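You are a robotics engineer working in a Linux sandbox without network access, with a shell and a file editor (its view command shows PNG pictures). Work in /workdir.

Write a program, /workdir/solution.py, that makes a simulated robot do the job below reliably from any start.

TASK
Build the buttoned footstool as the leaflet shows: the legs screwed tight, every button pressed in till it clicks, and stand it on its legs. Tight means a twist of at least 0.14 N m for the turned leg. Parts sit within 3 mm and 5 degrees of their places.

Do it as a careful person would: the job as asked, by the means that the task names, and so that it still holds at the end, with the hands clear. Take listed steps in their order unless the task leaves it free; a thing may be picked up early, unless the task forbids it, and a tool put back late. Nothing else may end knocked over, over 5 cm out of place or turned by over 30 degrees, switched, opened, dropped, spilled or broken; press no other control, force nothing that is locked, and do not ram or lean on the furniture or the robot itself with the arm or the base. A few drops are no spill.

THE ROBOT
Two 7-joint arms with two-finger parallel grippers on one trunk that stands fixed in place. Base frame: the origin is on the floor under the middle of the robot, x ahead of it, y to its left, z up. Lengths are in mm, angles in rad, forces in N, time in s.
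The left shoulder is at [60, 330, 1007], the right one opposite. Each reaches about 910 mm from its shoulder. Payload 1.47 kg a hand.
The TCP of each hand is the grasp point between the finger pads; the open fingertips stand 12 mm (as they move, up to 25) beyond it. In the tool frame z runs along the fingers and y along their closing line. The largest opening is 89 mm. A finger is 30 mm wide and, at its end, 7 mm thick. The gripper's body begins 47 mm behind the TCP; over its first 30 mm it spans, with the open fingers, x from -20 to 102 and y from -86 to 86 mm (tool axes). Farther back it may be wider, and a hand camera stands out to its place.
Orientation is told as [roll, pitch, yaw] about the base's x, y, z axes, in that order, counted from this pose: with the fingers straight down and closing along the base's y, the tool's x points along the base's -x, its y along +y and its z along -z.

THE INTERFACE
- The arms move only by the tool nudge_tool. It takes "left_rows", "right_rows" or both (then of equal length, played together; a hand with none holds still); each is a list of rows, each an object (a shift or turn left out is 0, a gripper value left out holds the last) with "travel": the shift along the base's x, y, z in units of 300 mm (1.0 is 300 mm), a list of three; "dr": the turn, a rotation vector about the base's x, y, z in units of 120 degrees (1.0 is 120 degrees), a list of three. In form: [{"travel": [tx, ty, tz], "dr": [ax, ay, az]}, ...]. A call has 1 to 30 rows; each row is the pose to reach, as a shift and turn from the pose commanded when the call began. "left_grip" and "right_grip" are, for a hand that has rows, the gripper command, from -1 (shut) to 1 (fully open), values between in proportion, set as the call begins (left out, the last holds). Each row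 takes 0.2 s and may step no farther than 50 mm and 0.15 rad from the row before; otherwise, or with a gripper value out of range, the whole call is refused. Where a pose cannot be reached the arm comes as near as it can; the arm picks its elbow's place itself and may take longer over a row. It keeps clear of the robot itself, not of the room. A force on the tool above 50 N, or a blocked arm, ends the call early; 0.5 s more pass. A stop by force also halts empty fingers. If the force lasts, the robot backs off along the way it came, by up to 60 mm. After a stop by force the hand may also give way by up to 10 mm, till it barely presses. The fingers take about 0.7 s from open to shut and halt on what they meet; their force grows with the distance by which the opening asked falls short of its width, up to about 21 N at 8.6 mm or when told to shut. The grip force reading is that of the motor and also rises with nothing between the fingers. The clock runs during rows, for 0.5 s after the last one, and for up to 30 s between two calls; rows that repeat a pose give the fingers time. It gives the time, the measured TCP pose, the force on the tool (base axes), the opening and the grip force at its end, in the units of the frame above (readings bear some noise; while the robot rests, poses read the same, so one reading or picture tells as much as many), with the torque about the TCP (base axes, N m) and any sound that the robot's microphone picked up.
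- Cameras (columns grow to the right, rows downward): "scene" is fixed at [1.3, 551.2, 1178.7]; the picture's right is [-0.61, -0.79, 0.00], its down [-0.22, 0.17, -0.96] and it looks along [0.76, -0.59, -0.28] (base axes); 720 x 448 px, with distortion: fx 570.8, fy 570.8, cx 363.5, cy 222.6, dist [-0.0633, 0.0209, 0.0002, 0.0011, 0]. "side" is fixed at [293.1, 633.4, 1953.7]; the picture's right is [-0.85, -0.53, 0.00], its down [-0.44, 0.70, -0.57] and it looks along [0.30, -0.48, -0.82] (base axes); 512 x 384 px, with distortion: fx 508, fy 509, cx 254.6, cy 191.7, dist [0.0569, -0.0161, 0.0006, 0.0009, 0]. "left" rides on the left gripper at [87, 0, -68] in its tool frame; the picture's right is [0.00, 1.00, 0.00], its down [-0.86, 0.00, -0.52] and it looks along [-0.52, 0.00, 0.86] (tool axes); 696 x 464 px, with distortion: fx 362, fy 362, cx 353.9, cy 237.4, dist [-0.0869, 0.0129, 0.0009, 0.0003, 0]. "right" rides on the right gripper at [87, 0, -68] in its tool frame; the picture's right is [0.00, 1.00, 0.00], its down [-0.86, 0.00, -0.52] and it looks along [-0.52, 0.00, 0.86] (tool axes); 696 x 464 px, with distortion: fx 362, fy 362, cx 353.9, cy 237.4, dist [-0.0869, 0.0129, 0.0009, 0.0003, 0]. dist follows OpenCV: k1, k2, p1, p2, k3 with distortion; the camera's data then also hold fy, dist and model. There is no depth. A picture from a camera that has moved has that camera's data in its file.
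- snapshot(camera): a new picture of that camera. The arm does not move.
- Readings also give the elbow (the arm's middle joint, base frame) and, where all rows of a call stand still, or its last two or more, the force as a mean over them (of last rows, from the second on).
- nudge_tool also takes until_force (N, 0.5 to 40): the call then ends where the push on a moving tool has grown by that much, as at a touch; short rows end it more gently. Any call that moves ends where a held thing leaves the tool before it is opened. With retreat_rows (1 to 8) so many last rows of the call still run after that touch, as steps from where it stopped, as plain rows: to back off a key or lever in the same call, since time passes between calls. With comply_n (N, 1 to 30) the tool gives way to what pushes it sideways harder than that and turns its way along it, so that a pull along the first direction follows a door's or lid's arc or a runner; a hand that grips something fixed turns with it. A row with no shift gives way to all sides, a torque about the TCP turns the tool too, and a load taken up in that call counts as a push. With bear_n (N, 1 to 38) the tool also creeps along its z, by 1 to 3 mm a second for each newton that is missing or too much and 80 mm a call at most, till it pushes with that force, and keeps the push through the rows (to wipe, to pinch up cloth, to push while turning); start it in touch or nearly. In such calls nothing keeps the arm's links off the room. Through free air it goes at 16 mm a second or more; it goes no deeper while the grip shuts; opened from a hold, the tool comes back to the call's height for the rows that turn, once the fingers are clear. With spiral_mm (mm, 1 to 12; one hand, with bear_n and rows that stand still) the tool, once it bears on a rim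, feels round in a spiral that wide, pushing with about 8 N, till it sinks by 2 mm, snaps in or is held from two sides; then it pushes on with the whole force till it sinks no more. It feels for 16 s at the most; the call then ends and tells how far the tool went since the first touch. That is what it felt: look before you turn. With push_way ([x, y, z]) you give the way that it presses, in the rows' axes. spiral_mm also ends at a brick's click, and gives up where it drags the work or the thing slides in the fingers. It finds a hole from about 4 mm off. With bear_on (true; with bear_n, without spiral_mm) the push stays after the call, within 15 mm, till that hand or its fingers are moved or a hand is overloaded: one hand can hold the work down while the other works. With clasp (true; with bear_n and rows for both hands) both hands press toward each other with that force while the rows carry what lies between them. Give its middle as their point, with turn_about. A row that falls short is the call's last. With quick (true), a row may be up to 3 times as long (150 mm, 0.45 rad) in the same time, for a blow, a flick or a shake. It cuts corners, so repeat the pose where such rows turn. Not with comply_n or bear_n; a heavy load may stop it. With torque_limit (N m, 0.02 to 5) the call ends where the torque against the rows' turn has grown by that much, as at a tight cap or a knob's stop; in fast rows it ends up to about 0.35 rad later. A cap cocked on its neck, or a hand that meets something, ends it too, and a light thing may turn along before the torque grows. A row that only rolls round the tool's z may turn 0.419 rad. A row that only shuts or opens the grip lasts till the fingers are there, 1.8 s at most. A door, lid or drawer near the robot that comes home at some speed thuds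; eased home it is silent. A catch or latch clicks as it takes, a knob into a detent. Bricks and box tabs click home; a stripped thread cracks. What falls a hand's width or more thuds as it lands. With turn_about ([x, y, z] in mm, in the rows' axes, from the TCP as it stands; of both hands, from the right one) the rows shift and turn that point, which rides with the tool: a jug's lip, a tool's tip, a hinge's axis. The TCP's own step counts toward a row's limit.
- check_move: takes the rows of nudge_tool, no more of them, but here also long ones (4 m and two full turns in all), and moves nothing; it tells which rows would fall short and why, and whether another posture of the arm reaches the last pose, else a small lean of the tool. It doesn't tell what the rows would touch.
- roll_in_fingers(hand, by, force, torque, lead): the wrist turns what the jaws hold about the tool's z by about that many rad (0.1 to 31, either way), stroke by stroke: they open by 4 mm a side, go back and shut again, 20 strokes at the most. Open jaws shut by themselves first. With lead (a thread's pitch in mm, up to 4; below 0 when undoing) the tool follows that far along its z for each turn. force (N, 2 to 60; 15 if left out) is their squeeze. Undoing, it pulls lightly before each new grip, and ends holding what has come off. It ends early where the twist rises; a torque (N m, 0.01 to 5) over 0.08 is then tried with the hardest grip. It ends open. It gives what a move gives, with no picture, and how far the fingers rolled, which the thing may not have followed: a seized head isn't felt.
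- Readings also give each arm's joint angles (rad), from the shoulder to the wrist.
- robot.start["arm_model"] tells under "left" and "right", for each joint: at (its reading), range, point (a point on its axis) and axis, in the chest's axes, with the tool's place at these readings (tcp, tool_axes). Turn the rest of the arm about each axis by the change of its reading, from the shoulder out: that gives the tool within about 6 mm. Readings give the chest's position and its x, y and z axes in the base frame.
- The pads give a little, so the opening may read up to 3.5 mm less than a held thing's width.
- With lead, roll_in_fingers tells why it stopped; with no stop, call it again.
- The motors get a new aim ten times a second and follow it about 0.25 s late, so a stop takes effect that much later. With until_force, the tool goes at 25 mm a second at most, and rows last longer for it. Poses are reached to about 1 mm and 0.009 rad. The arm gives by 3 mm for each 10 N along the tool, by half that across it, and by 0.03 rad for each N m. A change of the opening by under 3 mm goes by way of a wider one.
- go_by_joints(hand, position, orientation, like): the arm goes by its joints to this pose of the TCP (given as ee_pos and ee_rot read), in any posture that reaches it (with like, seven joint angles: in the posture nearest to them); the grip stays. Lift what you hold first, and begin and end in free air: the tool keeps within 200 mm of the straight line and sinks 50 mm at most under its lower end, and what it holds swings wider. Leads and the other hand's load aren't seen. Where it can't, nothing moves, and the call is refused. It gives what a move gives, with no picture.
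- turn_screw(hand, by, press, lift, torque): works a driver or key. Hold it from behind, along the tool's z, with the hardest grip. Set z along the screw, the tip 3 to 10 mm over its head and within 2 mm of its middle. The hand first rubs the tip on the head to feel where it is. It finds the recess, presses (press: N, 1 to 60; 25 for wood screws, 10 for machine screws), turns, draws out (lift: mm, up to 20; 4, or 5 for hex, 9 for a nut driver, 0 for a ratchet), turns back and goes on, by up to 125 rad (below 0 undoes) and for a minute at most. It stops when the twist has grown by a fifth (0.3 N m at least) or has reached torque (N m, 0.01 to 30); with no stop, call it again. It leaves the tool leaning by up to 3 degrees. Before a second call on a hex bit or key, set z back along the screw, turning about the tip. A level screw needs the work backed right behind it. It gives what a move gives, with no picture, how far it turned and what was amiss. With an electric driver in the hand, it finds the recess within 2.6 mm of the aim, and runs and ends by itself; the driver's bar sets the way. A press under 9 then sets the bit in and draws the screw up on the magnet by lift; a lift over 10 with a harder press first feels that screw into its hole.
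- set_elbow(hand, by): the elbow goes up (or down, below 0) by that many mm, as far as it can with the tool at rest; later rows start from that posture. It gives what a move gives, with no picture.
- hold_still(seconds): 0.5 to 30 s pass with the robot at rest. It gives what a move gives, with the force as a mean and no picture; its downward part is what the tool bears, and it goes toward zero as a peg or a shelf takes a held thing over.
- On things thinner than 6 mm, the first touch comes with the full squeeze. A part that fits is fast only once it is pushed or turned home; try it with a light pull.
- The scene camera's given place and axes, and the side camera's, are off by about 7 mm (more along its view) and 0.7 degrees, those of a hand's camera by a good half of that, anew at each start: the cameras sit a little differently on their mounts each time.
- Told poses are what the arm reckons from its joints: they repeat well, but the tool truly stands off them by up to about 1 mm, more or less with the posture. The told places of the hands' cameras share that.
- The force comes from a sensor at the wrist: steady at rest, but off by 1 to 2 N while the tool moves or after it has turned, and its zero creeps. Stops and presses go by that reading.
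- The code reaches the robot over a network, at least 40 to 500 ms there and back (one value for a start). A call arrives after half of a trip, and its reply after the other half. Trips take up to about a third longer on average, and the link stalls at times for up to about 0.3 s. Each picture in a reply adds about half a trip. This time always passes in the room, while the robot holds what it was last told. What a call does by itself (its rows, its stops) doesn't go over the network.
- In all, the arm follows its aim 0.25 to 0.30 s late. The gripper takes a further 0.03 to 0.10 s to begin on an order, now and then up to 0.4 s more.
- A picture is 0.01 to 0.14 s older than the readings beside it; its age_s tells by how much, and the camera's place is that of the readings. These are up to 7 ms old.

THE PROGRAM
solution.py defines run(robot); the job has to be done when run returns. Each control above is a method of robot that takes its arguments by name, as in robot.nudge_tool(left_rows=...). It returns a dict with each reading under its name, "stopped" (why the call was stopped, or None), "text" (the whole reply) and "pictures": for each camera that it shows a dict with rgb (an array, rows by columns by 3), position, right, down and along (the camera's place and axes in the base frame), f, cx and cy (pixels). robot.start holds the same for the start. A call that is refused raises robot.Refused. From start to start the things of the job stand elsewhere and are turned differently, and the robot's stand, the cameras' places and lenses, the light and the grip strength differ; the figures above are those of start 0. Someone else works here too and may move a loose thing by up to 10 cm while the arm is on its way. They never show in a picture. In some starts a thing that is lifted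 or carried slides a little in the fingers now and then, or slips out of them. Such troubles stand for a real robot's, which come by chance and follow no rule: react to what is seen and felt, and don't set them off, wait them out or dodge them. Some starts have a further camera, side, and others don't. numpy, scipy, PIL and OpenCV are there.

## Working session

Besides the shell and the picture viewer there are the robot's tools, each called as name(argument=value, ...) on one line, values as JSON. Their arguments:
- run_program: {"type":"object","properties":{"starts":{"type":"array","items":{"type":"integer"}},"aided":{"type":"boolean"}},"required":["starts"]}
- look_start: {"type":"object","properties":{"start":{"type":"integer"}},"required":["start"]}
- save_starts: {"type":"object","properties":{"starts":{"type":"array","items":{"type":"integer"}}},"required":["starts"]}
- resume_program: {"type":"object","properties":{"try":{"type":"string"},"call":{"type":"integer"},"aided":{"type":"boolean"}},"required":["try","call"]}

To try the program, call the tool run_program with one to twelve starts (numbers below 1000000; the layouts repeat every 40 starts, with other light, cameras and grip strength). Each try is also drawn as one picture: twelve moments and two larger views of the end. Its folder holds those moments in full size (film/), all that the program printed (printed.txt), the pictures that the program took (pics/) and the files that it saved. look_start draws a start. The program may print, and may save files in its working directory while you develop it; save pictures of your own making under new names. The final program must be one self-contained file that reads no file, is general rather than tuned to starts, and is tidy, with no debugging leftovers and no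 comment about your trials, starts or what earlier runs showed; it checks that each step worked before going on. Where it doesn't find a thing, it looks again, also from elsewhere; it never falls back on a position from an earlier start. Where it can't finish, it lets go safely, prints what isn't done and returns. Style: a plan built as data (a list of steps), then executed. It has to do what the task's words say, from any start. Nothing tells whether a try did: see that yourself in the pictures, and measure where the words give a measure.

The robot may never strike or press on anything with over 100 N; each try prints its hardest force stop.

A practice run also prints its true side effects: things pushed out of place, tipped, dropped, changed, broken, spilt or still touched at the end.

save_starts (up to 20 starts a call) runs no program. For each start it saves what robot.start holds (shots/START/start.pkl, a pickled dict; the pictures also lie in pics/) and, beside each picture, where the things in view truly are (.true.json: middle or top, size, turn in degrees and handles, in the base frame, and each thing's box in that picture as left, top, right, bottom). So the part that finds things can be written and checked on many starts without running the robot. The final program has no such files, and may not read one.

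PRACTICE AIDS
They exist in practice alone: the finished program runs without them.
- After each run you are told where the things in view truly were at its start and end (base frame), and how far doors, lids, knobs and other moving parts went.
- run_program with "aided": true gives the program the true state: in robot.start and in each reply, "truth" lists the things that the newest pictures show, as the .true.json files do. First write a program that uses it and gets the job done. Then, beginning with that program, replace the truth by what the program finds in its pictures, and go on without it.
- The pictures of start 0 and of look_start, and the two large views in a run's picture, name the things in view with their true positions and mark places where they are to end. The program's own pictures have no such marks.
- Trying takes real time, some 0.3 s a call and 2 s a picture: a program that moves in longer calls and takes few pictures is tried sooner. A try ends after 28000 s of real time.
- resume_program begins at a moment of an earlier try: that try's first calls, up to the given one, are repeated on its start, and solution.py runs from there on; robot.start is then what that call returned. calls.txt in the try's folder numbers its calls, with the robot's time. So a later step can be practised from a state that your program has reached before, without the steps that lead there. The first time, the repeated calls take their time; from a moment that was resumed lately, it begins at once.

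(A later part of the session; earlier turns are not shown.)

```bash
cd /workdir && cat src/a_base.py src/b_rig.py
```

```text
"""Builds the buttoned footstool: legs, turning it over, pad, buttons.

Lengths are in mm and angles in degrees, unless a name says otherwise.
"""
import cv2
import numpy as np
from scipy.ndimage import gaussian_filter1d
from scipy.optimize import least_squares
from scipy.spatial import cKDTree
from scipy.spatial.transform import Rotation as Rot

LEFT, RIGHT = "left", "right"
SIDE = {LEFT: 1, RIGHT: -1}
X, Y, Z = np.eye(3)


class Trouble(Exception):
    """A step did not work out."""


# ---------------------------------------------------------------- geometry

def unit(vector):
    return np.asarray(vector, float) / np.linalg.norm(vector)


def across(axis):
    """Two unit columns at right angles to an axis and to each other."""
    first = unit(np.cross(axis, np.eye(3)[np.abs(axis).argmin()]))
    return np.c_[first, np.cross(axis, first)]


def turn(axis, angle):
    return Rot.from_rotvec(unit(axis) * np.radians(angle)).as_matrix()


def heading(vector):
    return np.degrees(np.arctan2(vector[1], vector[0]))


def wrap(angle, period=360):
    return (angle + period / 2) % period - period / 2


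def flat_distance(a, b):
    return np.linalg.norm(np.subtract(a, b)[..., :2], axis=-1)


def at_height(point, height):
    return np.array([point[0], point[1], height], float)


class Pose:
    """A place and three axes (the columns of a rotation)."""

    def __init__(self, at, axes=np.eye(3)):
        self.at = np.array(at, float)
        self.axes = np.array(axes, float)

    def __matmul__(self, other):
        return Pose(self.world(other.at), self.axes @ other.axes)

    def __add__(self, shift):
        return Pose(self.at + shift, self.axes)

    def inverse(self):
        return Pose(-self.at @ self.axes, self.axes.T)

    def world(self, points):
        return np.asarray(points, float) @ self.axes.T + self.at

    def local(self, points):
        return (np.asarray(points, float) - self.at) @ self.axes

    def back(self, distance):
        return self + -distance * self.axes[:, 2]

    def swung(self, point, axis, angle):
        rotation = turn(axis, angle)
        return Pose(point + rotation @ (self.at - point), rotation @ self.axes)

    def turn_to(self, other):
        return Rot.from_matrix(other.axes @ self.axes.T).as_rotvec()

    def toward(self, other, share):
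        return Pose(self.at + share * (other.at - self.at),
                    Rot.from_rotvec(share * self.turn_to(other)).as_matrix() @ self.axes)


# ---------------------------------------------------------------- the robot

DOWN = np.diag([-1.0, 1.0, -1.0])
OPEN = 89.0
SHUT = 0.0


def tool_axes(lean, way, spin=180):
    """Fingers leaning from straight down toward a heading; with spin 180 the camera is on top."""
    return turn(Z, way) @ turn(Y, -lean) @ turn(Z, spin) @ DOWN


def tip_length(width):
    """How far the fingertips stand beyond the TCP at an opening."""
    return np.interp(width, [0, 25, 50, 70, OPEN], [25, 24.3, 21.5, 17.5, 12])


class Arm:
    """One arm's kinematics, used to choose postures with the elbow upright."""

    def __init__(self, model, chest):
        self.zero = np.array(model["at"])
        self.low, self.high = np.array(model["range"]).T + [[0.08], [-0.08]]
        self.low[3] = 0.45
        self.points = chest.world(model["point"])
        self.ways = np.array(model["axis"]) @ chest.axes.T
        self.tool = chest @ Pose(model["tcp"], np.array(model["tool_axes"]).T)
        self.shoulder = self.points[0]

    def forward(self, angles):
        """The tool's pose and a point of each joint."""
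        link, joints = Pose(np.zeros(3)), []
        for point, rotation in zip(self.points, Rot.from_rotvec(self.ways * (angles - self.zero)[:, None]).as_matrix()):
            joints.append(link.world(point))
            link = link @ Pose(point - rotation @ point, rotation)
        return link @ self.tool, np.array(joints)

    def posture(self, goal, roll=None, swivel=0.0):
        """Joint angles that reach a pose, or None; roll is a hint for the last joint."""
        def miss(angles):
            tool = self.forward(angles)[0]
            return np.r_[tool.at - goal.at, 200 * tool.turn_to(goal), 3 * (angles[2] - swivel)]

        for last in (0, -2, 2) if roll is None else (roll,):
            fit = least_squares(miss, [0.4, 0.5, swivel, 1.3, 0, 1.0, last], bounds=(self.low, self.high),
                                xtol=1e-4, ftol=1e-4, max_nfev=40)
            if np.linalg.norm(fit.fun[:6]) < 1:
                return fit.x
        return None


class Rig:
    """The robot's calls, in terms of poses in the base frame."""

    def __init__(self, robot):
        self.robot = robot
        self.reply = robot.start
        chest = Pose(robot.start["chest position"], np.array(robot.start["chest axes"]).T)
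        self.arms = {hand: Arm(robot.start["arm_model"][hand], chest) for hand in SIDE}
        self.aim = {hand: self.pose(hand) for hand in SIDE}
        self.mounts = {hand: np.zeros(6) for hand in SIDE}

    def call(self, name, **arguments):
        try:
            reply = getattr(self.robot, name)(**arguments)
        except self.robot.Refused as refusal:
            raise Trouble(f"{name} was refused: {refusal}") from refusal
        if "left_ee_pos" in reply:
            self.reply = reply
        return reply

    def pose(self, hand):
        return Pose(self.reply[hand + "_ee_pos"], Rot.from_euler("xyz", self.reply[hand + "_ee_rot"]).as_matrix() @ DOWN)

    def width(self, hand):
        return self.reply[hand + "_width"]

    def force(self, hand):
        return np.array(self.reply[hand + "_force"], float)

    def bearing(self, hand, point):
        return heading(point - self.arms[hand].shoulder)

    def look(self, camera):
        picture = self.call("snapshot", camera=camera)["pictures"][camera]
        view = View(picture, self.mounts.get(camera))
        if camera in SIDE:
            view.hide_fingers(self.pose(camera), self.width(camera))
        return view

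    def travel(self, hand, goal, roll=None, swivel=0.0):
        """Goes through free air by the joints, so that the elbow ends where it is meant to."""
        angles = self.arms[hand].posture(goal, roll, swivel)
        if angles is None:
            raise Trouble(f"the {hand} hand cannot reach {goal.at.round()}")
        reply = self.call("go_by_joints", hand=hand, position=goal.at.tolist(), like=angles.tolist(),
                          orientation=Rot.from_matrix(goal.axes @ DOWN).as_euler("xyz").tolist())
        self.aim[hand] = self.pose(hand) if reply["stopped"] else goal
        if reply["stopped"]:
            raise Trouble(reply["stopped"])

    def follow(self, paths, widths=None, **options):
        """Plays a list of poses for each hand. Tells whether one of the asked-for stops ended it."""
        for first in range(0, len(next(iter(paths.values()))), 30):
            arguments = dict(options)
            for hand, path in paths.items():
                aim = self.aim[hand]
                arguments[hand + "_rows"] = [{"travel": ((pose.at - aim.at) / 300).tolist(),
                                              "dr": (aim.turn_to(pose) / np.radians(120)).tolist()}
                                             for pose in path[first:first + 30]]
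                if widths and widths.get(hand) is not None:
                    arguments[hand + "_grip"] = float(np.clip(2 * widths[hand] / OPEN - 1, -1, 1))
            reply = self.call("nudge_tool", **arguments)
            short = "out of reach" in reply["text"]
            for hand, path in paths.items():
                lost = reply["stopped"] or short or "bear_n" in options
                self.aim[hand] = self.pose(hand) if lost else path[first:first + 30][-1]
            if reply["stopped"] and "as was asked" in reply["stopped"]:
                return True
            if reply["stopped"] or short:
                raise Trouble(reply["stopped"] or "a pose was out of reach")
        return False

    def move_both(self, goals, width=None, step=40.0, rest=0, **options):
        """Straight moves to a pose for each hand."""
        rows = 1
        for hand, goal in goals.items():
            aim = self.aim[hand]
            rows = max(rows, int(np.ceil(max(np.linalg.norm(goal.at - aim.at) / step,
                                             np.linalg.norm(aim.turn_to(goal)) / 0.13))))
        shares = np.minimum(np.arange(1, rows + rest + 1) / rows, 1)
        paths = {hand: [self.aim[hand].toward(goal, share) for share in shares] for hand, goal in goals.items()}
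        return self.follow(paths, dict.fromkeys(goals, width), **options)

    def move(self, hand, goal, width=None, **options):
        return self.move_both({hand: goal}, width, **options)

    def shift(self, hand, by, width=None, **options):
        return self.move(hand, self.aim[hand] + by, width, **options)

    def grip(self, hands, width, rest=2):
        hands = [hands] if isinstance(hands, str) else hands
        self.move_both({hand: self.aim[hand] for hand in hands}, width, rest=rest)

    def bring(self, hand, point, target, within=0.35):
        """Trims the hand's place till a point that rides with the tool is at the target."""
        for _ in range(3):
            miss = target - self.pose(hand).world(point)
            if np.linalg.norm(miss * [1, 1, 0.3]) < within:
                return
            self.shift(hand, miss, step=20)
```

```bash
cd /workdir && cat src/c_view.py src/d_find.py
```

```text
# ---------------------------------------------------------------- pictures

class View:
    """One picture with its camera, corrected for how the camera sits on its mount."""

    def __init__(self, picture, mount=None):
        self.picture = picture
        self.rgb = np.asarray(picture["rgb"], np.float32)
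        self.log = np.log(self.rgb + 8)
        self.hidden = np.zeros(self.rgb.shape[:2], np.uint8)
        self.focal = np.array([picture["f"], picture.get("fy", picture["f"])])
        self.middle = np.array([picture["cx"], picture["cy"]])
        self.dist = np.array(picture.get("dist", np.zeros(5)), float)
        self.remount(np.zeros(6) if mount is None else mount)

    def remount(self, mount):
        axes = np.array([self.picture[k] for k in ("right", "down", "along")], float).T
        self.origin = np.array(self.picture["position"], float) + axes @ mount[:3]
        self.axes = axes @ Rot.from_rotvec(mount[3:]).as_matrix()

    def project(self, points):
        local = (np.asarray(points, float) - self.origin) @ self.axes
        depth = np.maximum(local[..., 2], 1e-3)
        x, y = np.clip(local[..., 0] / depth, -2, 2), np.clip(local[..., 1] / depth, -2, 2)
        k1, k2, p1, p2, k3 = self.dist
        r = x * x + y * y
        gain = 1 + r * (k1 + r * (k2 + r * k3))
        bent = np.stack([x * gain + 2 * p1 * x * y + p2 * (r + 2 * x * x),
                         y * gain + p1 * (r + 2 * y * y) + 2 * p2 * x * y], -1)
        return bent * self.focal + self.middle

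    def rays(self, pixels):
        lens = np.array([[self.focal[0], 0, self.middle[0]], [0, self.focal[1], self.middle[1]], [0, 0, 1]])
        flat = cv2.undistortPointsIter(np.array(pixels, float).reshape(-1, 1, 2), lens, self.dist,
                                       None, None, (3, 50, 1e-9)).reshape(-1, 2)
        return np.c_[flat, np.ones(len(flat))] @ self.axes.T

    def on_plane(self, pixels, point, normal=(0, 0, 1)):
        rays = self.rays(pixels)
        return self.origin + rays * (np.dot(point - self.origin, normal) / (rays @ normal))[:, None]

    def shows(self, points, margin=3):
        uv = self.project(points)
        return np.all((uv > margin) & (uv < np.array(self.rgb.shape[1::-1]) - 1 - margin), axis=-1)

    def hide(self, corners):
        """Marks the part of the picture that a convex thing covers."""
        cv2.fillConvexPoly(self.hidden, cv2.convexHull(np.round(self.project(corners)).astype(np.int32)), 1)

    def hide_fingers(self, tool, width):
        tip = tip_length(width)
        for side in (1, -1):
            self.hide(tool.world([[x, side * (width / 2 + y), z] for x in (-16.5, 16.5)
                                  for y, z in ((-0.5, tip + 1.5), (10, tip + 1.5), (-0.5, tip - 38), (22, tip - 38))]))
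            self.hide(tool.world([[x, side * (width / 2 + y), z] for x in (-16.5, 16.5)
                                  for y, z in ((0, tip - 36), (22, tip - 36), (-12, -47), (50, -47))]))

    def clear(self, pixels):
        """Which pixels lie inside the picture and are not hidden."""
        inside = np.clip(pixels, 4, np.array(self.hidden.shape[::-1]) - 5)
        spot = inside.astype(int)
        return np.all(inside == pixels, axis=-1) & (self.hidden[spot[..., 1], spot[..., 0]] == 0)

    def edges(self, pixels, normals, limit):
        """Offset along each normal to the best colour edge, and how distinct it is."""
        steps = np.arange(-np.ceil(limit) - 3, np.ceil(limit) + 3.1, 0.25)
        uv = (pixels[:, None] + steps[None, :, None] * normals[:, None]).astype(np.float32)
        strip = cv2.remap(self.log, uv[..., 0], uv[..., 1], cv2.INTER_LINEAR, borderMode=cv2.BORDER_REPLICATE)
        change = gaussian_filter1d(gaussian_filter1d(strip, 0.7, axis=0), 4, axis=1, order=1) * 4
        level = change.mean(2)
        power = np.hypot(level, 3 * np.linalg.norm(change - level[..., None], axis=2))
        best = (power * np.clip(1 - 0.5 * (steps / limit) ** 2, 0, 1)).argmax(1)
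        return steps[best], np.clip(power[np.arange(len(best)), best] / 0.12, 0, 1) ** 2

    def sample(self, image, points):
        uv = self.project(points).astype(np.float32)
        return cv2.remap(image, uv[..., 0], uv[..., 1], cv2.INTER_LINEAR, borderMode=cv2.BORDER_REPLICATE)

    def spots(self):
        """Small dark dots: their pixels, and whether green cloth surrounds each."""
        grey = cv2.GaussianBlur(self.rgb.max(2), (0, 0), 0.8) + 8
        around = cv2.morphologyEx(grey, cv2.MORPH_CLOSE, cv2.getStructuringElement(cv2.MORPH_ELLIPSE, (25, 25)))
        smooth = cv2.medianBlur(self.rgb.astype(np.uint8), 31).astype(float)
        dark = grey < 0.62 * np.minimum(around, smooth.max(2) + 8)
        _, _, stats, centres = cv2.connectedComponentsWithStats(dark.astype(np.uint8))
        w, h, area = stats[1:, 2:].T
        keep = (area >= 5) & (area > 0.5 * w * h) & (np.maximum(w, h) < np.minimum(26, 2.6 * np.minimum(w, h)))
        pixels = centres[1:][keep]
        colour = smooth[pixels[:, 1].astype(int), pixels[:, 0].astype(int)]
        return pixels, colour[:, 1] > 1.12 * colour[:, 0]

    def disc(self, point, axes, radius, search):
        """Pixel of the round mark near a point on a surface, or None."""
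        step = radius / 8
        reach = int((1.6 * radius + search) / step) + 1
        line = np.arange(-reach, reach + 1) * step
        grid = point + line[None, :, None] * axes[:, 0] + line[:, None, None] * axes[:, 1]
        patch = self.sample(self.log, grid)
        change = patch - np.median(patch, axis=(0, 1))
        level = change.mean(2)
        odd = np.hypot(level, 2.5 * np.linalg.norm(change - level[..., None], axis=2))
        odd = np.clip((odd - 0.15) / 0.4, 0, 1).astype(np.float32)
        r = np.hypot(*np.mgrid[-13:14, -13:14])
        inner = np.clip(8.5 - r, 0, 1)
        outer = np.clip(13.5 - r, 0, 1) - inner
        score = cv2.matchTemplate(odd, (inner / inner.sum() - outer / outer.sum()).astype(np.float32), cv2.TM_CCORR)
        row, col = np.unravel_index(score.argmax(), score.shape)
        if score[row, col] < 0.5:
            return None
        weight = odd[row:row + 27, col:col + 27] * np.clip(12.5 - r, 0, 1)
        if odd[row:row + 27, col:col + 27][(r > 12) & (r < 13.5)].mean() > 0.12:
            return None
        centre = (grid[row:row + 27, col:col + 27] * weight[..., None]).sum((0, 1)) / weight.sum()
        rim = centre + 1.4 * radius * np.r_[axes.T[:2], -axes.T[:2]]
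        return self.project(centre) if self.clear(self.project(rim)).all() else None


class Turned:
    """A round part, given as (height, radius) pairs along its axis."""

    def __init__(self, profile):
        self.profile = np.array(profile, float)
        self.angles = np.linspace(0, 2 * np.pi, 72, endpoint=False)
        length = np.r_[0, np.cumsum(np.linalg.norm(np.diff(self.profile, axis=0), axis=1))]
        marks = np.union1d(length, np.arange(0, length[-1], 1.5))
        self.dense = np.c_[np.interp(marks, length, self.profile[:, 0]), np.interp(marks, length, self.profile[:, 1])]

    def rings(self, profile, base, axis):
        circle = np.c_[np.cos(self.angles), np.sin(self.angles)] @ across(axis).T
        return base + profile[:, :1, None] * axis + profile[:, 1:, None] * circle

    def outline(self, view, base, axis):
        """Pixels along the silhouette, their outward normals and the surface points behind them."""
        rings = view.project(self.rings(self.profile, base, axis))
        corner = rings.min((0, 1)) - 2
        size = rings.max((0, 1)) + 2 - corner
        zoom = min(6, 900 / size.max())
        mask = np.zeros((size[::-1] * zoom).astype(int), np.uint8)
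        for pair in zip(rings, rings[1:]):
            hull = cv2.convexHull(np.round((np.vstack(pair) - corner) * zoom * 16).astype(np.int32))
            cv2.fillConvexPoly(mask, hull, 1, shift=4)
        line = max(cv2.findContours(mask, cv2.RETR_EXTERNAL, cv2.CHAIN_APPROX_NONE)[0], key=len)[:, 0]
        line = gaussian_filter1d(line / zoom + corner, 4, axis=0, mode="wrap")
        along = (np.roll(line, -4, 0) - np.roll(line, 4, 0))[::int(2 * zoom) + 1]
        pixels = line[::int(2 * zoom) + 1]
        normals = np.c_[-along[:, 1], along[:, 0]] / (np.linalg.norm(along, axis=1)[:, None] + 1e-9)
        surface = self.rings(self.dense, base, axis).reshape(-1, 3)
        return pixels, normals, surface[cKDTree(view.project(surface)).query(pixels)[1]]

    def fit(self, views, base, axis, shift, tilt=(), pivot=0.0, reach=4.0):
        """Moves the part onto the edges in the views.

        shift and tilt list the ways in which it may move and turn, each as long as is likely.
        Returns its base, its axis and the share of the outline that lies on an edge.
        """
        shift, tilt = np.reshape(shift, (-1, 3)), np.reshape(tilt, (-1, 3))
        amounts = np.zeros(len(shift) + len(tilt))
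        share = 0.0

        def placed():
            centre = base + pivot * axis + amounts[:len(shift)] @ shift
            return centre, Rot.from_rotvec(amounts[len(shift):] @ tilt).apply(axis)

        for span in reach * np.array([1, 1, 0.7, 0.5, 0.3, 0.2, 0.2]):
            centre, now = placed()
            slopes, offsets, weights, limits = [], [], [], []
            for view in views:
                if not view.shows(centre, -150):
                    continue
                pixels, normals, points = self.outline(view, centre - pivot * now, now)
                seen = view.clear(pixels)
                if seen.sum() < 8:
                    continue
                pixels, normals, points = pixels[seen], normals[seen], points[seen]
                limit = max(2.5, span * view.focal[0] / np.linalg.norm(centre - view.origin))
                offset, weight = view.edges(pixels, normals, limit)
                motions = list(shift) + [np.cross(way, points - centre) for way in tilt]
                here = view.project(points)
                slopes.append(np.array([((view.project(points + 0.01 * m) - here) * normals).sum(1) * 100
                                        for m in motions]).T)
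                offsets.append(offset)
                weights.append(weight)
                limits.append(np.full(len(offset), limit))
            if not slopes:
                return base, axis, 0.0
            slope, offset, weight, limit = map(np.concatenate, (slopes, offsets, weights, limits))
            change = np.zeros(len(amounts))
            for width in (1, 0.5, 0.3, 0.3):
                trust = 0.15 * weight / (1 + ((offset - slope @ change) / (width * limit)) ** 2)
                change = np.linalg.solve((slope.T * trust) @ slope + np.eye(len(amounts)),
                                         (slope.T * trust) @ offset - amounts)
            amounts += change
            share = np.mean((np.abs(offset - slope @ change) < 1.5) & (weight > 0.3))
        centre, now = placed()
        return centre - pivot * now, now, share


# ---------------------------------------------------------------- the parts

# The frame's own axes: x along its length, z toward the legs, the origin in the middle of its underside.
HALF_LENGTH, HALF_WIDTH, THICKNESS, RAIL = 140.0, 100.0, 40.0, 18.0
HOLES = np.array([[0, 0, 0], [76, 0, 0], [-76, 0, 0], [38, 43, 0], [38, -43, 0], [-38, 43, 0], [-38, -43, 0]], float)
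SOCKETS = np.array([[102, 62, 0], [102, -62, 0], [-102, 62, 0], [-102, -62, 0]], float)
UNDER_MARKS = [(hole - 22.5 * Z, 3.6) for hole in HOLES] + [(socket, 7.5) for socket in SOCKETS]

# A leg's heights count from its collar toward its foot.
LEG_LENGTH, STUD, KNOB = 90.0, 15.0, 26.0
LEG = Turned([(0, 17.5), (12, 17.5), (17.5, 12.5), (26, 14.9), (35, 15.8), (50, 14), (70.5, 10.7), (73, 12.6),
              (85, 12.6), (90, 9)])

# A button's heights count from the top of its head.
HEAD = Turned([(-9, 11.3), (-4, 11.3), (-2.3, 9), (-1, 6), (0, 3)])


def find_pattern(view, green):
    """Middle and heading of a level set of the seven button holes, or None."""
    pixels, on_green = view.spots()
    pixels = pixels[on_green == green]
    if len(pixels) < 6:
        return None
    rays = view.rays(pixels)
    rays = rays[rays[:, 2] < -0.3]
    dots = (rays[:, 0] + 1j * rays[:, 1]) / -rays[:, 2]
    model = HOLES[:, 0] + 1j * HOLES[:, 1]
    best, found = 4.5, None
    for a in dots:
        for b in dots:
            scale = (b - a) / model[1]
            if not 1 / 700 < abs(scale) < 1 / 90:
                continue
            miss = np.abs((dots[None] - a) / scale - model[:, None]).min(1)
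            score = np.clip(1 - (miss / 7) ** 2, 0, 1).sum()
            if score > best and (miss < 7).sum() >= 6:
                best = score
                found = Pose(view.origin + np.array([a.real, a.imag, -1]) / abs(scale), turn(Z, np.angle(scale, True)))
    return found


def sight_marks(view, pose, marks, search=4.0):
    """The marks (point, radius) of a part that show near their expected places, and their pixels."""
    seen = [(point, view.disc(pose.world(point), pose.axes, radius, search)) for point, radius in marks
            if view.shows(pose.world(point))]
    seen = [(point, pixel) for point, pixel in seen if pixel is not None]
    return np.reshape([point for point, _ in seen], (-1, 3)), np.reshape([pixel for _, pixel in seen], (-1, 2))


def fit_marks(view, pose, marks, search=4.0, free=False, least=4):
    """A part's pose from its marks, or None. Unless it is free, it only slides and turns on the level."""
    points, pixels = sight_marks(view, pose, marks, search)
    if len(points) < least:
        return None

    def moved(change):
        x, y, yaw, z, roll, pitch = np.r_[change, np.zeros(6 - len(change))]
        return Pose(pose.at + [x, y, z], Rot.from_rotvec(np.array([roll, pitch, yaw]) / 100).as_matrix() @ pose.axes)

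    fit = least_squares(lambda change: (view.project(moved(change).world(points)) - pixels).ravel(),
                        np.zeros(6 if free else 3), loss="soft_l1")
    good = np.linalg.norm(fit.fun.reshape(-1, 2), axis=1) < 2.5
    return moved(fit.x) if good.sum() >= max(least, 0.7 * len(points)) else None


def same_way(pose, like):
    """A part looks the same after half a turn: picks the reading nearer to a known one."""
    return pose if pose.axes[:, 0] @ like.axes[:, 0] > 0 else Pose(pose.at, pose.axes @ turn(Z, 180))


def calibrate(views):
    """Fits the hand cameras' mounts and the upturned frame's pose to (hand, view) pairs, or gives None."""
    sightings, first = [], None
    for hand, view in views:
        pattern = find_pattern(view, green=False)
        if pattern is not None:
            first = first or pattern + 22.5 * Z
            points, pixels = sight_marks(view, same_way(pattern, first) + 22.5 * Z, UNDER_MARKS)
            if len(points) >= 7:
                sightings.append((hand, view, points, pixels))
    if any(sum(seen[0] == hand for seen in sightings) < 3 for hand in SIDE):
        return None

    def unpack(values):
        scale = np.array([1, 1, 1, 0.01, 0.01, 0.01])
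        return (Pose(first.at + values[:3], turn(Z, values[3]) @ first.axes),
                {LEFT: values[4:10] * scale, RIGHT: values[10:] * scale})

    def misses(values):
        frame, mounts = unpack(values)
        parts = [values[4:] / np.tile([6, 6, 6, 1, 1, 1], 2)]
        for hand, view, points, pixels in sightings:
            view.remount(mounts[hand])
            parts.append((view.project(frame.world(points)) - pixels).ravel())
        return np.concatenate(parts)

    fit = least_squares(misses, np.zeros(16), loss="soft_l1")
    return unpack(fit.x) if fit.fun[12:].std() < 1.5 else None


def redness(view):
    return cv2.GaussianBlur(view.log[..., 0] - view.log[..., 1], (0, 0), 1.2)


def level_grid(middle, reach, step):
    xs, ys = np.meshgrid(np.arange(-reach[0], reach[0], step), np.arange(-reach[1], reach[1], step), indexing="ij")
    return middle + xs[..., None] * X + ys[..., None] * Y


def peaks(grid, score, least, apart):
    """The best places of a scored grid, some way apart."""
    score = score.copy()
    while score.max() > least:
        place = grid[np.unravel_index(score.argmax(), score.shape)]
        score[flat_distance(grid, place) < apart] = 0
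        yield place


def find_legs(views, frame):
    """The collars of the legs that stand beside the frame."""
    grid = level_grid(frame.at - 22 * Z, (250, 450), 2.5)
    hits, looks = np.zeros(grid.shape[:2]), np.zeros(grid.shape[:2])
    for view in views:
        dark_wood = (redness(view) > 0.3).astype(np.float32)
        for height, radius in ((8, 14), (35, 13), (60, 10), (84, 10)):
            for way in (X, Y, -X, -Y):
                points = grid + height * Z + radius * way
                seen = view.clear(view.project(points))
                hits += seen * view.sample(dark_wood, points)
                looks += seen
    score = cv2.GaussianBlur(hits / np.maximum(looks, 24), (0, 0), 1)
    score[np.all(np.abs(frame.local(grid)[..., :2]) < [HALF_LENGTH + 15, HALF_WIDTH + 15], axis=-1)] = 0
    fits = [LEG.fit(views, place, Z, np.diag([5, 5, 1]), reach=5) for place in peaks(grid, score, 0.7, 40)]
    return [base for base, _, share in sorted(fits, key=lambda fit: -fit[2]) if share > 0.6]
```

```bash
cd /workdir && cat src/e_job.py src/f_plan.py dev/hook.py dev/mk.py dev/env.py
```

```text
# ---------------------------------------------------------------- the job

TIGHT = 0.25
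PITCH = 1.25


class Job:
    """What is known of the parts, and the steps that put them together."""

    def __init__(self, robot):
        self.rig = Rig(robot)
        self.frame = None
        self.home = None
        self.legs = []
        self.filled = []

    # ---- looking

    def park(self, hand):
        rest = Pose([470, SIDE[hand] * 270, 1020], tool_axes(0, 0, SIDE[hand] * 150))
        if np.linalg.norm(self.rig.aim[hand].at - rest.at) > 5:
            self.rig.travel(hand, rest)

    def survey(self):
        """Finds the frame and the legs, and how the hand cameras sit."""
        rig = self.rig
        self.park(LEFT)
        views = []
        for hand in (RIGHT, LEFT):
            side = SIDE[hand]
            for x, y, z, lean, way, spin in ((600, 90, 970, 0, 0, 20), (660, 0, 960, 12, -30, 120),
                                             (650, 30, 960, 25, -15, 195), (660, 190, 980, 22, 0, 180),
                                             (700, 160, 960, 15, -20, 290)):
                rig.travel(hand, Pose([x, side * y, z], tool_axes(lean, side * way, side * spin)))
                views.append((hand, rig.look(hand)))
            self.park(hand)
        result = calibrate(views)
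        if result is None:
            raise Trouble("the frame was not found")
        self.frame, rig.mounts = result
        for hand, view in views:
            view.remount(rig.mounts[hand])
        self.home = Pose(self.frame.at - THICKNESS * Z, turn(Z, wrap(heading(self.frame.axes[:, 1]), 180)))
        self.legs = find_legs([view for _, view in views], self.frame)
        if len(self.legs) < 4:
            raise Trouble("not all legs were found")

    def track_frame(self, view):
        """Updates the upturned frame's pose from a picture; tells whether it shows there."""
        pose = fit_marks(view, self.frame, UNDER_MARKS, search=6)
        if pose is None:
            pattern = find_pattern(view, green=False)
            if pattern is not None:
                guess = Pose(at_height(pattern.at, self.frame.at[2]), same_way(pattern, self.frame).axes)
                pose = fit_marks(view, guess, UNDER_MARKS, search=6)
        self.frame = pose or self.frame
        return pose is not None

    # ---- legs

    def socket_for(self, hand):
        free = [index for index in range(4) if index not in self.filled]
        return min(free, key=lambda index: flat_distance(self.frame.world(SOCKETS[index]), self.rig.arms[hand].shoulder))

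    def pick_leg(self):
        """Draws the next leg from the rack; gives its collar and axis in the tool's axes."""
        rig = self.rig
        self.legs.sort(key=lambda leg: self.home.local(leg) @ [-0.3, -1, 0])
        base = self.legs[0]
        axes = tool_axes(15, rig.bearing(RIGHT, base))
        rig.travel(RIGHT, Pose(base + 165 * Z, axes).back(6))
        rig.move(RIGHT, Pose(base + 120 * Z, axes).back(6), 50, rest=1)
        base, _, share = LEG.fit([rig.look(RIGHT)], base, Z, np.diag([3, 3, 0.3]))
        if share < 0.5:
            raise Trouble("the leg is not where it was")
        rig.move(RIGHT, Pose(base + 75 * Z, axes).back(6), step=20)
        rig.bring(RIGHT, 6 * Z, base + 75 * Z)
        rig.grip(RIGHT, SHUT)
        if abs(rig.width(RIGHT) - KNOB) > 4:
            raise Trouble("the fingers missed the leg")
        tool = rig.pose(RIGHT)
        rig.shift(RIGHT, 18 * Z, step=6)
        rig.shift(RIGHT, 45 * Z, step=20)
        self.legs.pop(0)
        return tool.local(base), Z @ tool.axes

    def set_leg(self, hand):
        """Stands a leg in the free socket nearest to a hand."""
        rig = self.rig
        base, axis = self.pick_leg()
        index = self.socket_for(hand)
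        socket = self.frame.world(SOCKETS[index])
        axes = tool_axes(15, rig.bearing(RIGHT, socket))
        rig.move(RIGHT, Pose(socket + (STUD + 30) * Z - axes @ base, axes), step=25, rest=1)
        view, tool = rig.look(RIGHT), rig.pose(RIGHT)
        if not self.track_frame(view):
            raise Trouble("the frame is not where it was")
        socket = self.frame.world(SOCKETS[index])
        closing = tool.axes[:, 1]
        seen, seen_axis, share = LEG.fit([view], tool.world(base), tool.axes @ axis, 3 * np.eye(3), [0.05 * closing], pivot=75)
        log('in hand', tool.local(seen - STUD * seen_axis) - (base - STUD * axis), seen_axis, share)
        tip = base - STUD * axis
        for offset in search_pattern(1.3, 2):
            rig.bring(RIGHT, tip, socket + offset + 3 * Z)
            rig.shift(RIGHT, -12 * Z, step=3, until_force=3)
            depth = socket[2] - rig.pose(RIGHT).world(tip)[2]
            log('peck', offset, depth)
            if depth > 5:
                break
            rig.shift(RIGHT, (depth + 3) * Z)
        else:
            raise Trouble("the stud did not find its socket")
        rig.grip(RIGHT, 46)
        rig.shift(RIGHT, 50 * Z, step=25)
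        self.filled.append(index)

    def screw_leg(self, hand):
        """Spins the last leg down with long, light strokes, then tightens it."""
        rig = self.rig
        self.park(LEFT if hand == RIGHT else RIGHT)
        socket = self.frame.world(SOCKETS[self.filled[-1]])
        way = rig.bearing(hand, socket)
        rig.travel(hand, Pose(socket + 135 * Z, tool_axes(8, way)))
        view = rig.look(hand)
        self.track_frame(view)
        base, axis, share = LEG.fit([view], self.frame.world(SOCKETS[self.filled[-1]]) + 5 * Z, Z,
                                    np.diag([0.5, 0.5, 1]), [0.03 * X, 0.03 * Y])
        log('standing', self.frame.local(base), axis, share)
        if share < 0.5:
            raise Trouble("the leg does not stand in its socket")
        middle = Pose(at_height(base, socket[2] + 84), tool_axes(0, way))
        rig.move(hand, middle, 42, step=20)
        rig.bring(hand, np.zeros(3), middle.at)
        middle = rig.aim[hand]
        spare = np.degrees(rig.reply[hand + "_joint angles"][6]) * SIDE[hand]
        stroke = [middle.swung(middle.at, Z, angle - spare) for angle in np.linspace(162, -162, 15)]
        rig.follow({hand: [middle.swung(middle.at, Z, angle) for angle in np.linspace(0, 162 - spare, 10)[1:]]})
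        for count in range(4):
            if count:
                rig.follow({hand: stroke[-2::-1]})
            rig.grip(hand, KNOB - 4, rest=1)
            rig.follow({hand: stroke[1:]})
            rig.grip(hand, 38, rest=0)
        rig.follow({hand: stroke[-2:4:-1]})
        reply = rig.call("roll_in_fingers", hand=hand, by=12, force=15, torque=TIGHT, lead=PITCH)
        rig.aim[hand] = rig.pose(hand)
        rig.shift(hand, 0 * Z, 50)
        rig.move(hand, Pose(socket + 135 * Z, turn(turn(Z, way) @ Y, -8) @ rig.aim[hand].axes), step=25)
        if "torque asked" not in (reply["stopped"] or ""):
            raise Trouble("the leg did not come tight")
        rig.travel(hand, Pose(socket + 150 * Z, tool_axes(20, way)))
        view = rig.look(hand)
        self.track_frame(view)
        base, axis, share = LEG.fit([view], self.frame.world(SOCKETS[self.filled[-1]]), Z, np.diag([0.5, 0.5, 5]))
        log('seated', self.frame.local(base), share)

    def turn_frame(self, quarters, place):
        """Slides the frame round by its left rail, so that another corner comes within reach."""
        rig = self.rig
        self.park(RIGHT)
        rails = [self.frame.world(way * (half - RAIL / 2))
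                 for way, half in ((X, HALF_LENGTH), (-X, HALF_LENGTH), (Y, HALF_WIDTH), (-Y, HALF_WIDTH))]
        rail = max(rails, key=lambda point: point[1])
        pinch = self.frame.inverse() @ Pose(rail - 15 * Z, tool_axes(20, heading(rail - self.frame.at) - 90)).back(24)
        rig.travel(LEFT, self.frame @ pinch + [-30, 0, 150])
        if not self.track_frame(rig.look(LEFT)):
            raise Trouble("the frame is not where it was")
        rig.move(LEFT, self.frame @ pinch + 35 * Z, 38)
        rig.move(LEFT, self.frame @ pinch, step=15)
        rig.grip(LEFT, SHUT)
        if abs(rig.width(LEFT) - RAIL) > 4:
            raise Trouble("the fingers missed the rail")
        level = self.frame.at[2] + 1.5
        free = Pose(at_height(self.home.world([30, -2, 0]), level), self.frame.axes)
        angle = 90 * quarters + wrap(heading(self.home.axes[:, 0]) - heading(free.axes[:, 0]), 90)
        turned = free.swung(free.at, Z, angle)
        goal = Pose(at_height(self.home.world([*place, 0]), level), turned.axes)
        path = ([self.frame.toward(free, share) for share in np.linspace(0, 1, 5)[1:]]
                + [free.swung(free.at, Z, part) for part in np.linspace(0, angle, 17)[1:]]
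                + [turned.toward(goal, share) for share in np.linspace(0, 1, 6)[1:]])
        rig.follow({LEFT: [pose @ pinch for pose in path]})
        rig.shift(LEFT, -1.5 * Z, 38, rest=2)
        self.frame = goal + -1.5 * Z
        rig.shift(LEFT, 140 * Z, OPEN)
        if not self.track_frame(rig.look(LEFT)):
            raise Trouble("the frame was lost from view")
        log('turned', goal.local(self.frame.at), heading(goal.axes[:, 0]), heading(self.frame.axes[:, 0]))
        self.park(LEFT)


def search_pattern(spacing, rings):
    """Level offsets in growing rings about a spot."""
    yield np.zeros(3)
    for ring in range(1, rings + 1):
        for angle in np.linspace(0, 360, 6 * ring, endpoint=False):
            yield turn(Z, angle) @ X * spacing * ring


PLAN = [
    ("find the parts", Job.survey, ()),
    ("set the first leg in", Job.set_leg, (RIGHT,)),
    ("screw the first leg tight", Job.screw_leg, (RIGHT,)),
    ("slide the frame a quarter round", Job.turn_frame, (1, (10, -55))),
    ("set the second leg in", Job.set_leg, (RIGHT,)),
    ("screw the second leg tight", Job.screw_leg, (RIGHT,)),
    ("slide the frame a quarter round again", Job.turn_frame, (1, (-30, -25))),
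    ("set the third leg in", Job.set_leg, (LEFT,)),
    ("screw the third leg tight", Job.screw_leg, (LEFT,)),
    ("set the fourth leg in", Job.set_leg, (RIGHT,)),
    ("screw the fourth leg tight", Job.screw_leg, (RIGHT,)),
]


def run(robot):
    job = Job(robot)
    for name, step, arguments in PLAN:
        step(job, *arguments)


# ======== dev hook
import pickle as _pk, traceback as _tb, time as _tm
np.set_printoptions(precision=2, suppress=True, linewidth=200)
_N = [_BASE]; _TR = {}
def log(*a):
    with open('log.txt', 'a') as f: print('   #', *[round(float(x), 2) if isinstance(x, float) else x for x in a], file=f)
_call = Rig.call
def _logged(self, name, **kw):
    try: o = _call(self, name, **kw)
    except Trouble as e:
        log('REFUSED', e); raise
    _N[0] += 1
    with open('log.txt', 'a') as f:
        if name == 'snapshot':
            print(_N[0], 'snap', kw['camera'], file=f)
            _pk.dump({'pic': o['pictures'][kw['camera']], 'cam': kw['camera'], 'truth': o.get('truth'), 'mounts': self.mounts, 'read': {k: v for k, v in self.reply.items() if k != 'pictures'}}, open('v%03d.pkl' % _N[0], 'wb'))
            for t in o.get('truth') or []:
                k = (t['name'], tuple(t['centre']), t['yaw'], t['tilt'])
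                if k not in _TR and 'board' not in t['name'] and 'leaflet' not in t['name']:
                    _TR[k] = 1; print('      TRUE', *k, t['foot_top_z'], file=f)
        elif 'left_ee_pos' in o:
            hs = [h for h in SIDE if h + '_rows' in kw or kw.get('hand') == h] or list(SIDE)
            for h in hs:
                print(_N[0], name[:5], h[0].upper(), 't', o['t'], o[h + '_ee_pos'], 'F', o[h + '_force'], 'T', o[h + '_wrist_torque'], 'w', o[h + '_width'], 'g', o[h + '_grip_force'], 'q', np.round(o[h + '_joint angles'], 1).tolist(), 'ey', round(o[h + '_elbow'][1]), file=f)
            ex = [l for l in o['text'].split('\n') if not l.startswith(('left_', 'right_', 't:', 'chest', 'pictures', 'truth', 'left joints allow', 'right joints allow'))]
            if ex: print('      !', ' | '.join(ex).replace("the force on the tool changed by as much as was asked; the commanded pose now lies on the row's line, as far along as the tool got", 'touch')[:500], file=f)
        else: print(_N[0], name, o['text'][:300].replace('\n', ' | '), file=f)
    return o
Rig.call = _logged
_init = Job.__init__
def _init2(self, robot):
    st = _pk.loads(_STATE) if _STATE else None
    if st:
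        for k, v in st['start'].items(): robot.start[k] = v
    _init(self, robot)
    for t in robot.start.get('truth') or []: _TR[(t['name'], tuple(t['centre']), t['yaw'], t['tilt'])] = 1
    if st:
        self.__dict__.update(_un(st['job'])); self.rig.mounts = st['mounts']; self.rig.aim = _un(st['aim'])
Job.__init__ = _init2
def _en(v):
    if isinstance(v, Pose): return ('POSE', v.at.tolist(), v.axes.tolist())
    if isinstance(v, dict): return {k: _en(x) for k, x in v.items()}
    if isinstance(v, list): return [_en(x) for x in v]
    return v
def _un(v):
    if isinstance(v, tuple) and len(v) == 3 and isinstance(v[0], str) and v[0] == 'POSE': return Pose(v[1], v[2])
    if isinstance(v, dict): return {k: _un(x) for k, x in v.items()}
    if isinstance(v, list): return [_un(x) for x in v]
    return v
def _dump(job, i):
    _pk.dump({'call': _N[0], 'job': _en({k: v for k, v in job.__dict__.items() if k != 'rig'}), 'mounts': job.rig.mounts, 'aim': _en(job.rig.aim),
              'start': {k: job.rig.robot.start[k] for k in ('arm_model', 'chest position', 'chest axes')}}, open('state_%d.pkl' % i, 'wb'))
def _wrap(i, name, step):
    def go(job, *a):
        log('=== STEP', i, name, 'call', _N[0], 't', job.rig.reply['t'], 'cpu %.0f' % _tm.process_time())
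        try: r = step(job, *a)
        except Exception as e:
            log('TROUBLE', repr(e), _tb.format_exc() if not isinstance(e, Trouble) else [f.name for f in _tb.extract_tb(e.__traceback__)]); raise
        _dump(job, i + 1)
        return r
    return go
PLAN = [(s[0], _wrap(i, s[0], s[1]), *s[2:]) for i, s in enumerate(PLAN)][_FIRST:_LAST]
"""mk.py [--from RUN STEP] [--to STEP] [--extra FILE] [--final]"""
import sys,glob,pickle
a=sys.argv[1:]
s=''.join(open(f).read() for f in sorted(glob.glob('/workdir/src/*.py')))
if '--final' not in a:
    st,first,base,last=b'',0,0,None
    if '--from' in a:
        run,first=a[a.index('--from')+1],int(a[a.index('--from')+2])
        st=open(f'{run}/state_{first}.pkl','rb').read(); base=pickle.loads(st)['call']; print('resume',run,'call',base)
    if '--to' in a: last=int(a[a.index('--to')+1])
    if '--extra' in a: s+='\n\n'+open(a[a.index('--extra')+1]).read()
    s+=f'\n_STATE={st!r}\n_FIRST={first}\n_LAST={last}\n_BASE={base}\n'+open('/workdir/dev/hook.py').read()
compile(s,'s','exec'); open('/workdir/solution.py','w').write(s)
import glob,pickle,time,sys
for _f in sorted(glob.glob('/workdir/src/*.py')): exec(compile(open(_f).read(),_f,'exec'))
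np.set_printoptions(precision=2,suppress=True,linewidth=200)
log=print
def loadv(f,mount=None):
    d=pickle.load(open(f,'rb')); cam=d.get('cam') or ('left' if 'left' in f else 'right')
    v=View(d['pic'],mount if mount is not None else d.get('mounts',{}).get(cam)); v.truth=d['truth']; v.read=r=d['read']; v.cam=cam
    if cam in SIDE:
        v.tool=Pose(r[cam+'_ee_pos'],Rot.from_euler('xyz',r[cam+'_ee_rot']).as_matrix()@DOWN); v.hide_fingers(v.tool,r[cam+'_width'])
    return v
_s=pickle.load(open('/workdir/shots/0/start.pkl','rb'))
ARMS={h:Arm(_s['arm_model'][h],Pose(_s['chest position'])) for h in SIDE}
```

run_program(starts=[0,1,5,12], aided=true)

```text
start 0: the program crashed; ended at 159 s after 75 calls; force stops 0; side effects: none; picture: runs/008_start0/film.png
truly, at the start (base frame, mm): footstool frame middle [742.0, 25.0, 789.0], turned -91.0 degrees; stool pad middle [755.0, 285.0, 799.0], turned -1.0 degrees; turned leg middle [658.0, -259.0, 824.0], turned -91.0 degrees; turned leg middle [659.0, -184.0, 824.0], turned -91.0 degrees; turned leg middle [743.0, -260.0, 824.0], turned -91.0 degrees; turned leg middle [744.0, -185.0, 824.0], turned -91.0 degrees; covered button middle [582.0, 194.0, 794.0], turned -91.0 degrees; covered button middle [581.0, 138.0, 794.0], turned -91.0 degrees; covered button middle [581.0, 82.0, 794.0], turned -91.0 degrees; covered button middle [580.0, 26.0, 794.0], turned -91.0 degrees; covered button middle [579.0, -30.0, 794.0], turned -91.0 degrees; covered button middle [578.0, -86.0, 794.0], turned -91.0 degrees; covered button middle [578.0, -142.0, 794.0], turned -91.0 degrees
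truly, at the end (base frame, mm): footstool frame middle [750.0, -28.0, 789.0], turned 0.0 degrees; stool pad middle [755.0, 285.0, 799.0], turned -1.0 degrees; turned leg middle [658.0, -259.0, 824.0], turned -91.0 degrees; turned leg middle [659.0, -184.0, 824.0], turned -91.0 degrees; turned leg middle [743.0, -260.0, 824.0], turned -91.0 degrees; turned leg middle [852.0, -90.0, 847.0], turned 10.0 degrees; covered button middle [582.0, 194.0, 794.0], turned -91.0 degrees; covered button middle [581.0, 138.0, 794.0], turned -91.0 degrees; covered button middle [581.0, 82.0, 794.0], turned -91.0 degrees; covered button middle [580.0, 26.0, 794.0], turned -91.0 degrees; covered button middle [578.0, -29.0, 794.0], turned -84.0 degrees; covered button middle [579.0, -86.0, 794.0], turned -91.0 degrees; covered button middle [578.0, -142.0, 794.0], turned -91.0 degrees; grey job board middle [722.0, 25.0, 779.0], turned -91.0 degrees; leaflet middle [799.0, -27.0, 503.0], turned -90.0 degrees
Traceback (most recent call last):
  File "solution.py", line 792, in run
    step(job, *arguments)
    ~~~~^^^^^^^^^^^^^^^^^
  File "solution.py", line 855, in go
    try: r = step(job, *a)
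             ~~~~^^^^^^^^^
  File "solution.py", line 759, in turn_frame
    rig.shift(LEFT, 140 * Z, OPEN)
    ~~~~~~~~~^^^^^^^^^^^^^^^^^^^^^
  File "solution.py", line 228, in shift
    return self.move(hand, self.aim[hand] + by, width, **options)
           ~~~~~~~~~^^^^^^^^^^^^^^^^^^^^^^^^^^^^^^^^^^^^^^^^^^^^^
  File "solution.py", line 225, in move
    return self.move_both({hand: goal}, width, **options)
           ~~~~~~~~~~~~~~^^^^^^^^^^^^^^^^^^^^^^^^^^^^^^^^
  File "solution.py", line 222, in move_both
    return self.follow(paths, dict.fromkeys(goals, width), **options)
           ~~~~~~~~~~~^^^^^^^^^^^^^^^^^^^^^^^^^^^^^^^^^^^^^^^^^^^^^^^
  File "solution.py", line 210, in follow
    raise Trouble(reply["stopped"] or "a pose was out of reach")
<run_path>.Trouble: a pose was out of reach

start 1: the program crashed; ended at 151 s after 88 calls; force stops 0; side effects: fs frame is still touched; picture: runs/008_start1/film.png
truly, at the start (base frame, mm): footstool frame middle [742.0, 8.0, 789.0], turned -90.0 degrees; stool pad middle [751.0, 268.0, 799.0], turned 0.0 degrees; turned leg middle [663.0, -277.0, 824.0], turned -90.0 degrees; turned leg middle [662.0, -202.0, 824.0], turned -90.0 degrees; turned leg middle [748.0, -277.0, 824.0], turned -90.0 degrees; turned leg middle [747.0, -202.0, 824.0], turned -90.0 degrees; covered button middle [580.0, 175.0, 794.0], turned -90.0 degrees; covered button middle [580.0, 119.0, 794.0], turned -90.0 degrees; covered button middle [580.0, 63.0, 794.0], turned -90.0 degrees; covered button middle [580.0, 7.0, 794.0], turned -90.0 degrees; covered button middle [580.0, -49.0, 794.0], turned -90.0 degrees; covered button middle [581.0, -105.0, 794.0], turned -90.0 degrees; covered button middle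 [581.0, -161.0, 794.0], turned -90.0 degrees
truly, at the end (base frame, mm): footstool frame middle [762.0, -13.0, 789.0], turned 1.0 degrees; stool pad middle [751.0, 268.0, 799.0], turned 0.0 degrees; turned leg middle [663.0, -277.0, 824.0], turned -90.0 degrees; turned leg middle [662.0, -202.0, 824.0], turned -90.0 degrees; turned leg middle [748.0, -277.0, 824.0], turned -90.0 degrees; turned leg middle [865.0, -74.0, 847.0], turned 15.0 degrees; covered button middle [580.0, 175.0, 794.0], turned -90.0 degrees; covered button middle [580.0, 119.0, 794.0], turned -90.0 degrees; covered button middle [580.0, 63.0, 794.0], turned -90.0 degrees; covered button middle [580.0, 7.0, 794.0], turned -90.0 degrees; covered button middle [580.0, -49.0, 794.0], turned -90.0 degrees; covered button middle [581.0, -105.0, 794.0], turned -90.0 degrees; covered button middle [581.0, -161.0, 794.0], turned -90.0 degrees; grey job board middle [722.0, 8.0, 779.0], turned -90.0 degrees; leaflet middle [1052.0, 153.0, 893.0], turned -95.0 degrees
Traceback (most recent call last):
  File "solution.py", line 792, in run
    step(job, *arguments)
    ~~~~^^^^^^^^^^^^^^^^^
  File "solution.py", line 855, in go
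    try: r = step(job, *a)
             ~~~~^^^^^^^^^
  File "solution.py", line 756, in turn_frame
    rig.follow({LEFT: [pose @ pinch for pose in path]})
    ~~~~~~~~~~^^^^^^^^^^^^^^^^^^^^^^^^^^^^^^^^^^^^^^^^^
  File "solution.py", line 210, in follow
    raise Trouble(reply["stopped"] or "a pose was out of reach")
<run_path>.Trouble: a pose was out of reach

start 5: the program crashed; ended at 151 s after 94 calls; force stops 0; side effects: fs frame is still touched; picture: runs/008_start5/film.png
truly, at the start (base frame, mm): footstool frame middle [738.0, -13.0, 789.0], turned -87.0 degrees; stool pad middle [736.0, 247.0, 799.0], turned 3.0 degrees; turned leg middle [670.0, -301.0, 824.0], turned -87.0 degrees; turned leg middle [667.0, -226.0, 824.0], turned -87.0 degrees; turned leg middle [755.0, -297.0, 824.0], turned -87.0 degrees; turned leg middle [752.0, -222.0, 824.0], turned -87.0 degrees; covered button middle [569.0, 147.0, 794.0], turned -87.0 degrees; covered button middle [571.0, 91.0, 794.0], turned -87.0 degrees; covered button middle [574.0, 35.0, 794.0], turned -87.0 degrees; covered button middle [576.0, -21.0, 794.0], turned -87.0 degrees; covered button middle [579.0, -77.0, 794.0], turned -87.0 degrees; covered button middle [581.0, -133.0, 794.0], turned -87.0 degrees; covered button middle [584.0, -189.0, 794.0], turned -87.0 degrees; grey job board middle [718.0, -14.0, 779.0], turned -87.0 degrees
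truly, at the end (base frame, mm): footstool frame middle [767.0, -13.0, 789.0], turned -1.0 degrees; stool pad middle [736.0, 247.0, 799.0], turned 3.0 degrees; turned leg middle [670.0, -301.0, 824.0], turned -87.0 degrees; turned leg middle [667.0, -226.0, 824.0], turned -87.0 degrees; turned leg middle [755.0, -297.0, 824.0], turned -87.0 degrees; turned leg middle [868.0, -77.0, 847.0], turned 10.0 degrees; covered button middle [569.0, 147.0, 794.0], turned -88.0 degrees; covered button middle [571.0, 91.0, 794.0], turned -88.0 degrees; covered button middle [574.0, 35.0, 794.0], turned -88.0 degrees; covered button middle [576.0, -21.0, 794.0], turned -88.0 degrees; covered button middle [579.0, -77.0, 794.0], turned -88.0 degrees; covered button middle [581.0, -133.0, 794.0], turned -87.0 degrees; covered button middle [584.0, -189.0, 794.0], turned -88.0 degrees; grey job board middle [718.0, -14.0, 779.0], turned -87.0 degrees; leaflet middle [799.0, -28.0, 503.0], turned -90.0 degrees; leaflet middle [1073.0, 9.0, 893.0], turned -86.0 degrees
Traceback (most recent call last):
  File "solution.py", line 792, in run
    step(job, *arguments)
    ~~~~^^^^^^^^^^^^^^^^^
  File "solution.py", line 855, in go
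    try: r = step(job, *a)
             ~~~~^^^^^^^^^
  File "solution.py", line 756, in turn_frame
    rig.follow({LEFT: [pose @ pinch for pose in path]})
    ~~~~~~~~~~^^^^^^^^^^^^^^^^^^^^^^^^^^^^^^^^^^^^^^^^^
  File "solution.py", line 210, in follow
    raise Trouble(reply["stopped"] or "a pose was out of reach")
<run_path>.Trouble: a pose was out of reach

start 12: the program crashed; ended at 177 s after 87 calls; force stops 0; side effects: none; picture: runs/008_start12/film.png
truly, at the start (base frame, mm): footstool frame middle [730.0, 35.0, 789.0], turned -91.0 degrees; stool pad middle [746.0, 295.0, 799.0], turned -1.0 degrees; turned leg middle [643.0, -247.0, 824.0], turned -91.0 degrees; turned leg middle [645.0, -172.0, 824.0], turned -91.0 degrees; turned leg middle [728.0, -250.0, 824.0], turned -91.0 degrees; turned leg middle [730.0, -175.0, 824.0], turned -91.0 degrees; covered button middle [572.0, 207.0, 794.0], turned -91.0 degrees; covered button middle [571.0, 151.0, 794.0], turned -91.0 degrees; covered button middle [570.0, 95.0, 794.0], turned -91.0 degrees; covered button middle [568.0, 39.0, 794.0], turned -91.0 degrees; covered button middle [567.0, -17.0, 794.0], turned -91.0 degrees; covered button middle [565.0, -73.0, 794.0], turned -91.0 degrees; covered button middle [564.0, -129.0, 794.0], turned -91.0 degrees; grey job board middle [710.0, 36.0, 779.0], turned -91.0 degrees
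truly, at the end (base frame, mm): footstool frame middle [737.0, -18.0, 789.0], turned -1.0 degrees; stool pad middle [744.0, 295.0, 799.0], turned -1.0 degrees; turned leg middle [640.0, -247.0, 824.0], turned -91.0 degrees; turned leg middle [642.0, -172.0, 824.0], turned -91.0 degrees; turned leg middle [725.0, -249.0, 824.0], turned -91.0 degrees; turned leg middle [838.0, -81.0, 847.0], turned 14.0 degrees; covered button middle [571.0, 207.0, 794.0], turned -92.0 degrees; covered button middle [569.0, 151.0, 794.0], turned -92.0 degrees; covered button middle [567.0, 95.0, 794.0], turned -92.0 degrees; covered button middle [566.0, 39.0, 794.0], turned -92.0 degrees; covered button middle [563.0, -15.0, 794.0], turned -71.0 degrees; covered button middle [562.0, -73.0, 794.0], turned -92.0 degrees; covered button middle [560.0, -129.0, 794.0], turned -92.0 degrees; grey job board middle [708.0, 36.0, 779.0], turned -91.0 degrees; leaflet middle [1026.0, -14.0, 893.0], turned -91.0 degrees
Traceback (most recent call last):
  File "solution.py", line 792, in run
    step(job, *arguments)
    ~~~~^^^^^^^^^^^^^^^^^
  File "solution.py", line 855, in go
    try: r = step(job, *a)
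             ~~~~^^^^^^^^^
  File "solution.py", line 759, in turn_frame
    rig.shift(LEFT, 140 * Z, OPEN)
    ~~~~~~~~~^^^^^^^^^^^^^^^^^^^^^
  File "solution.py", line 228, in shift
    return self.move(hand, self.aim[hand] + by, width, **options)
           ~~~~~~~~~^^^^^^^^^^^^^^^^^^^^^^^^^^^^^^^^^^^^^^^^^^^^^
  File "solution.py", line 225, in move
    return self.move_both({hand: goal}, width, **options)
           ~~~~~~~~~~~~~~^^^^^^^^^^^^^^^^^^^^^^^^^^^^^^^^
  File "solution.py", line 222, in move_both
    return self.follow(paths, dict.fromkeys(goals, width), **options)
           ~~~~~~~~~~~^^^^^^^^^^^^^^^^^^^^^^^^^^^^^^^^^^^^^^^^^^^^^^^
  File "solution.py", line 210, in follow
    raise Trouble(reply["stopped"] or "a pose was out of reach")
<run_path>.Trouble: a pose was out of reach
```

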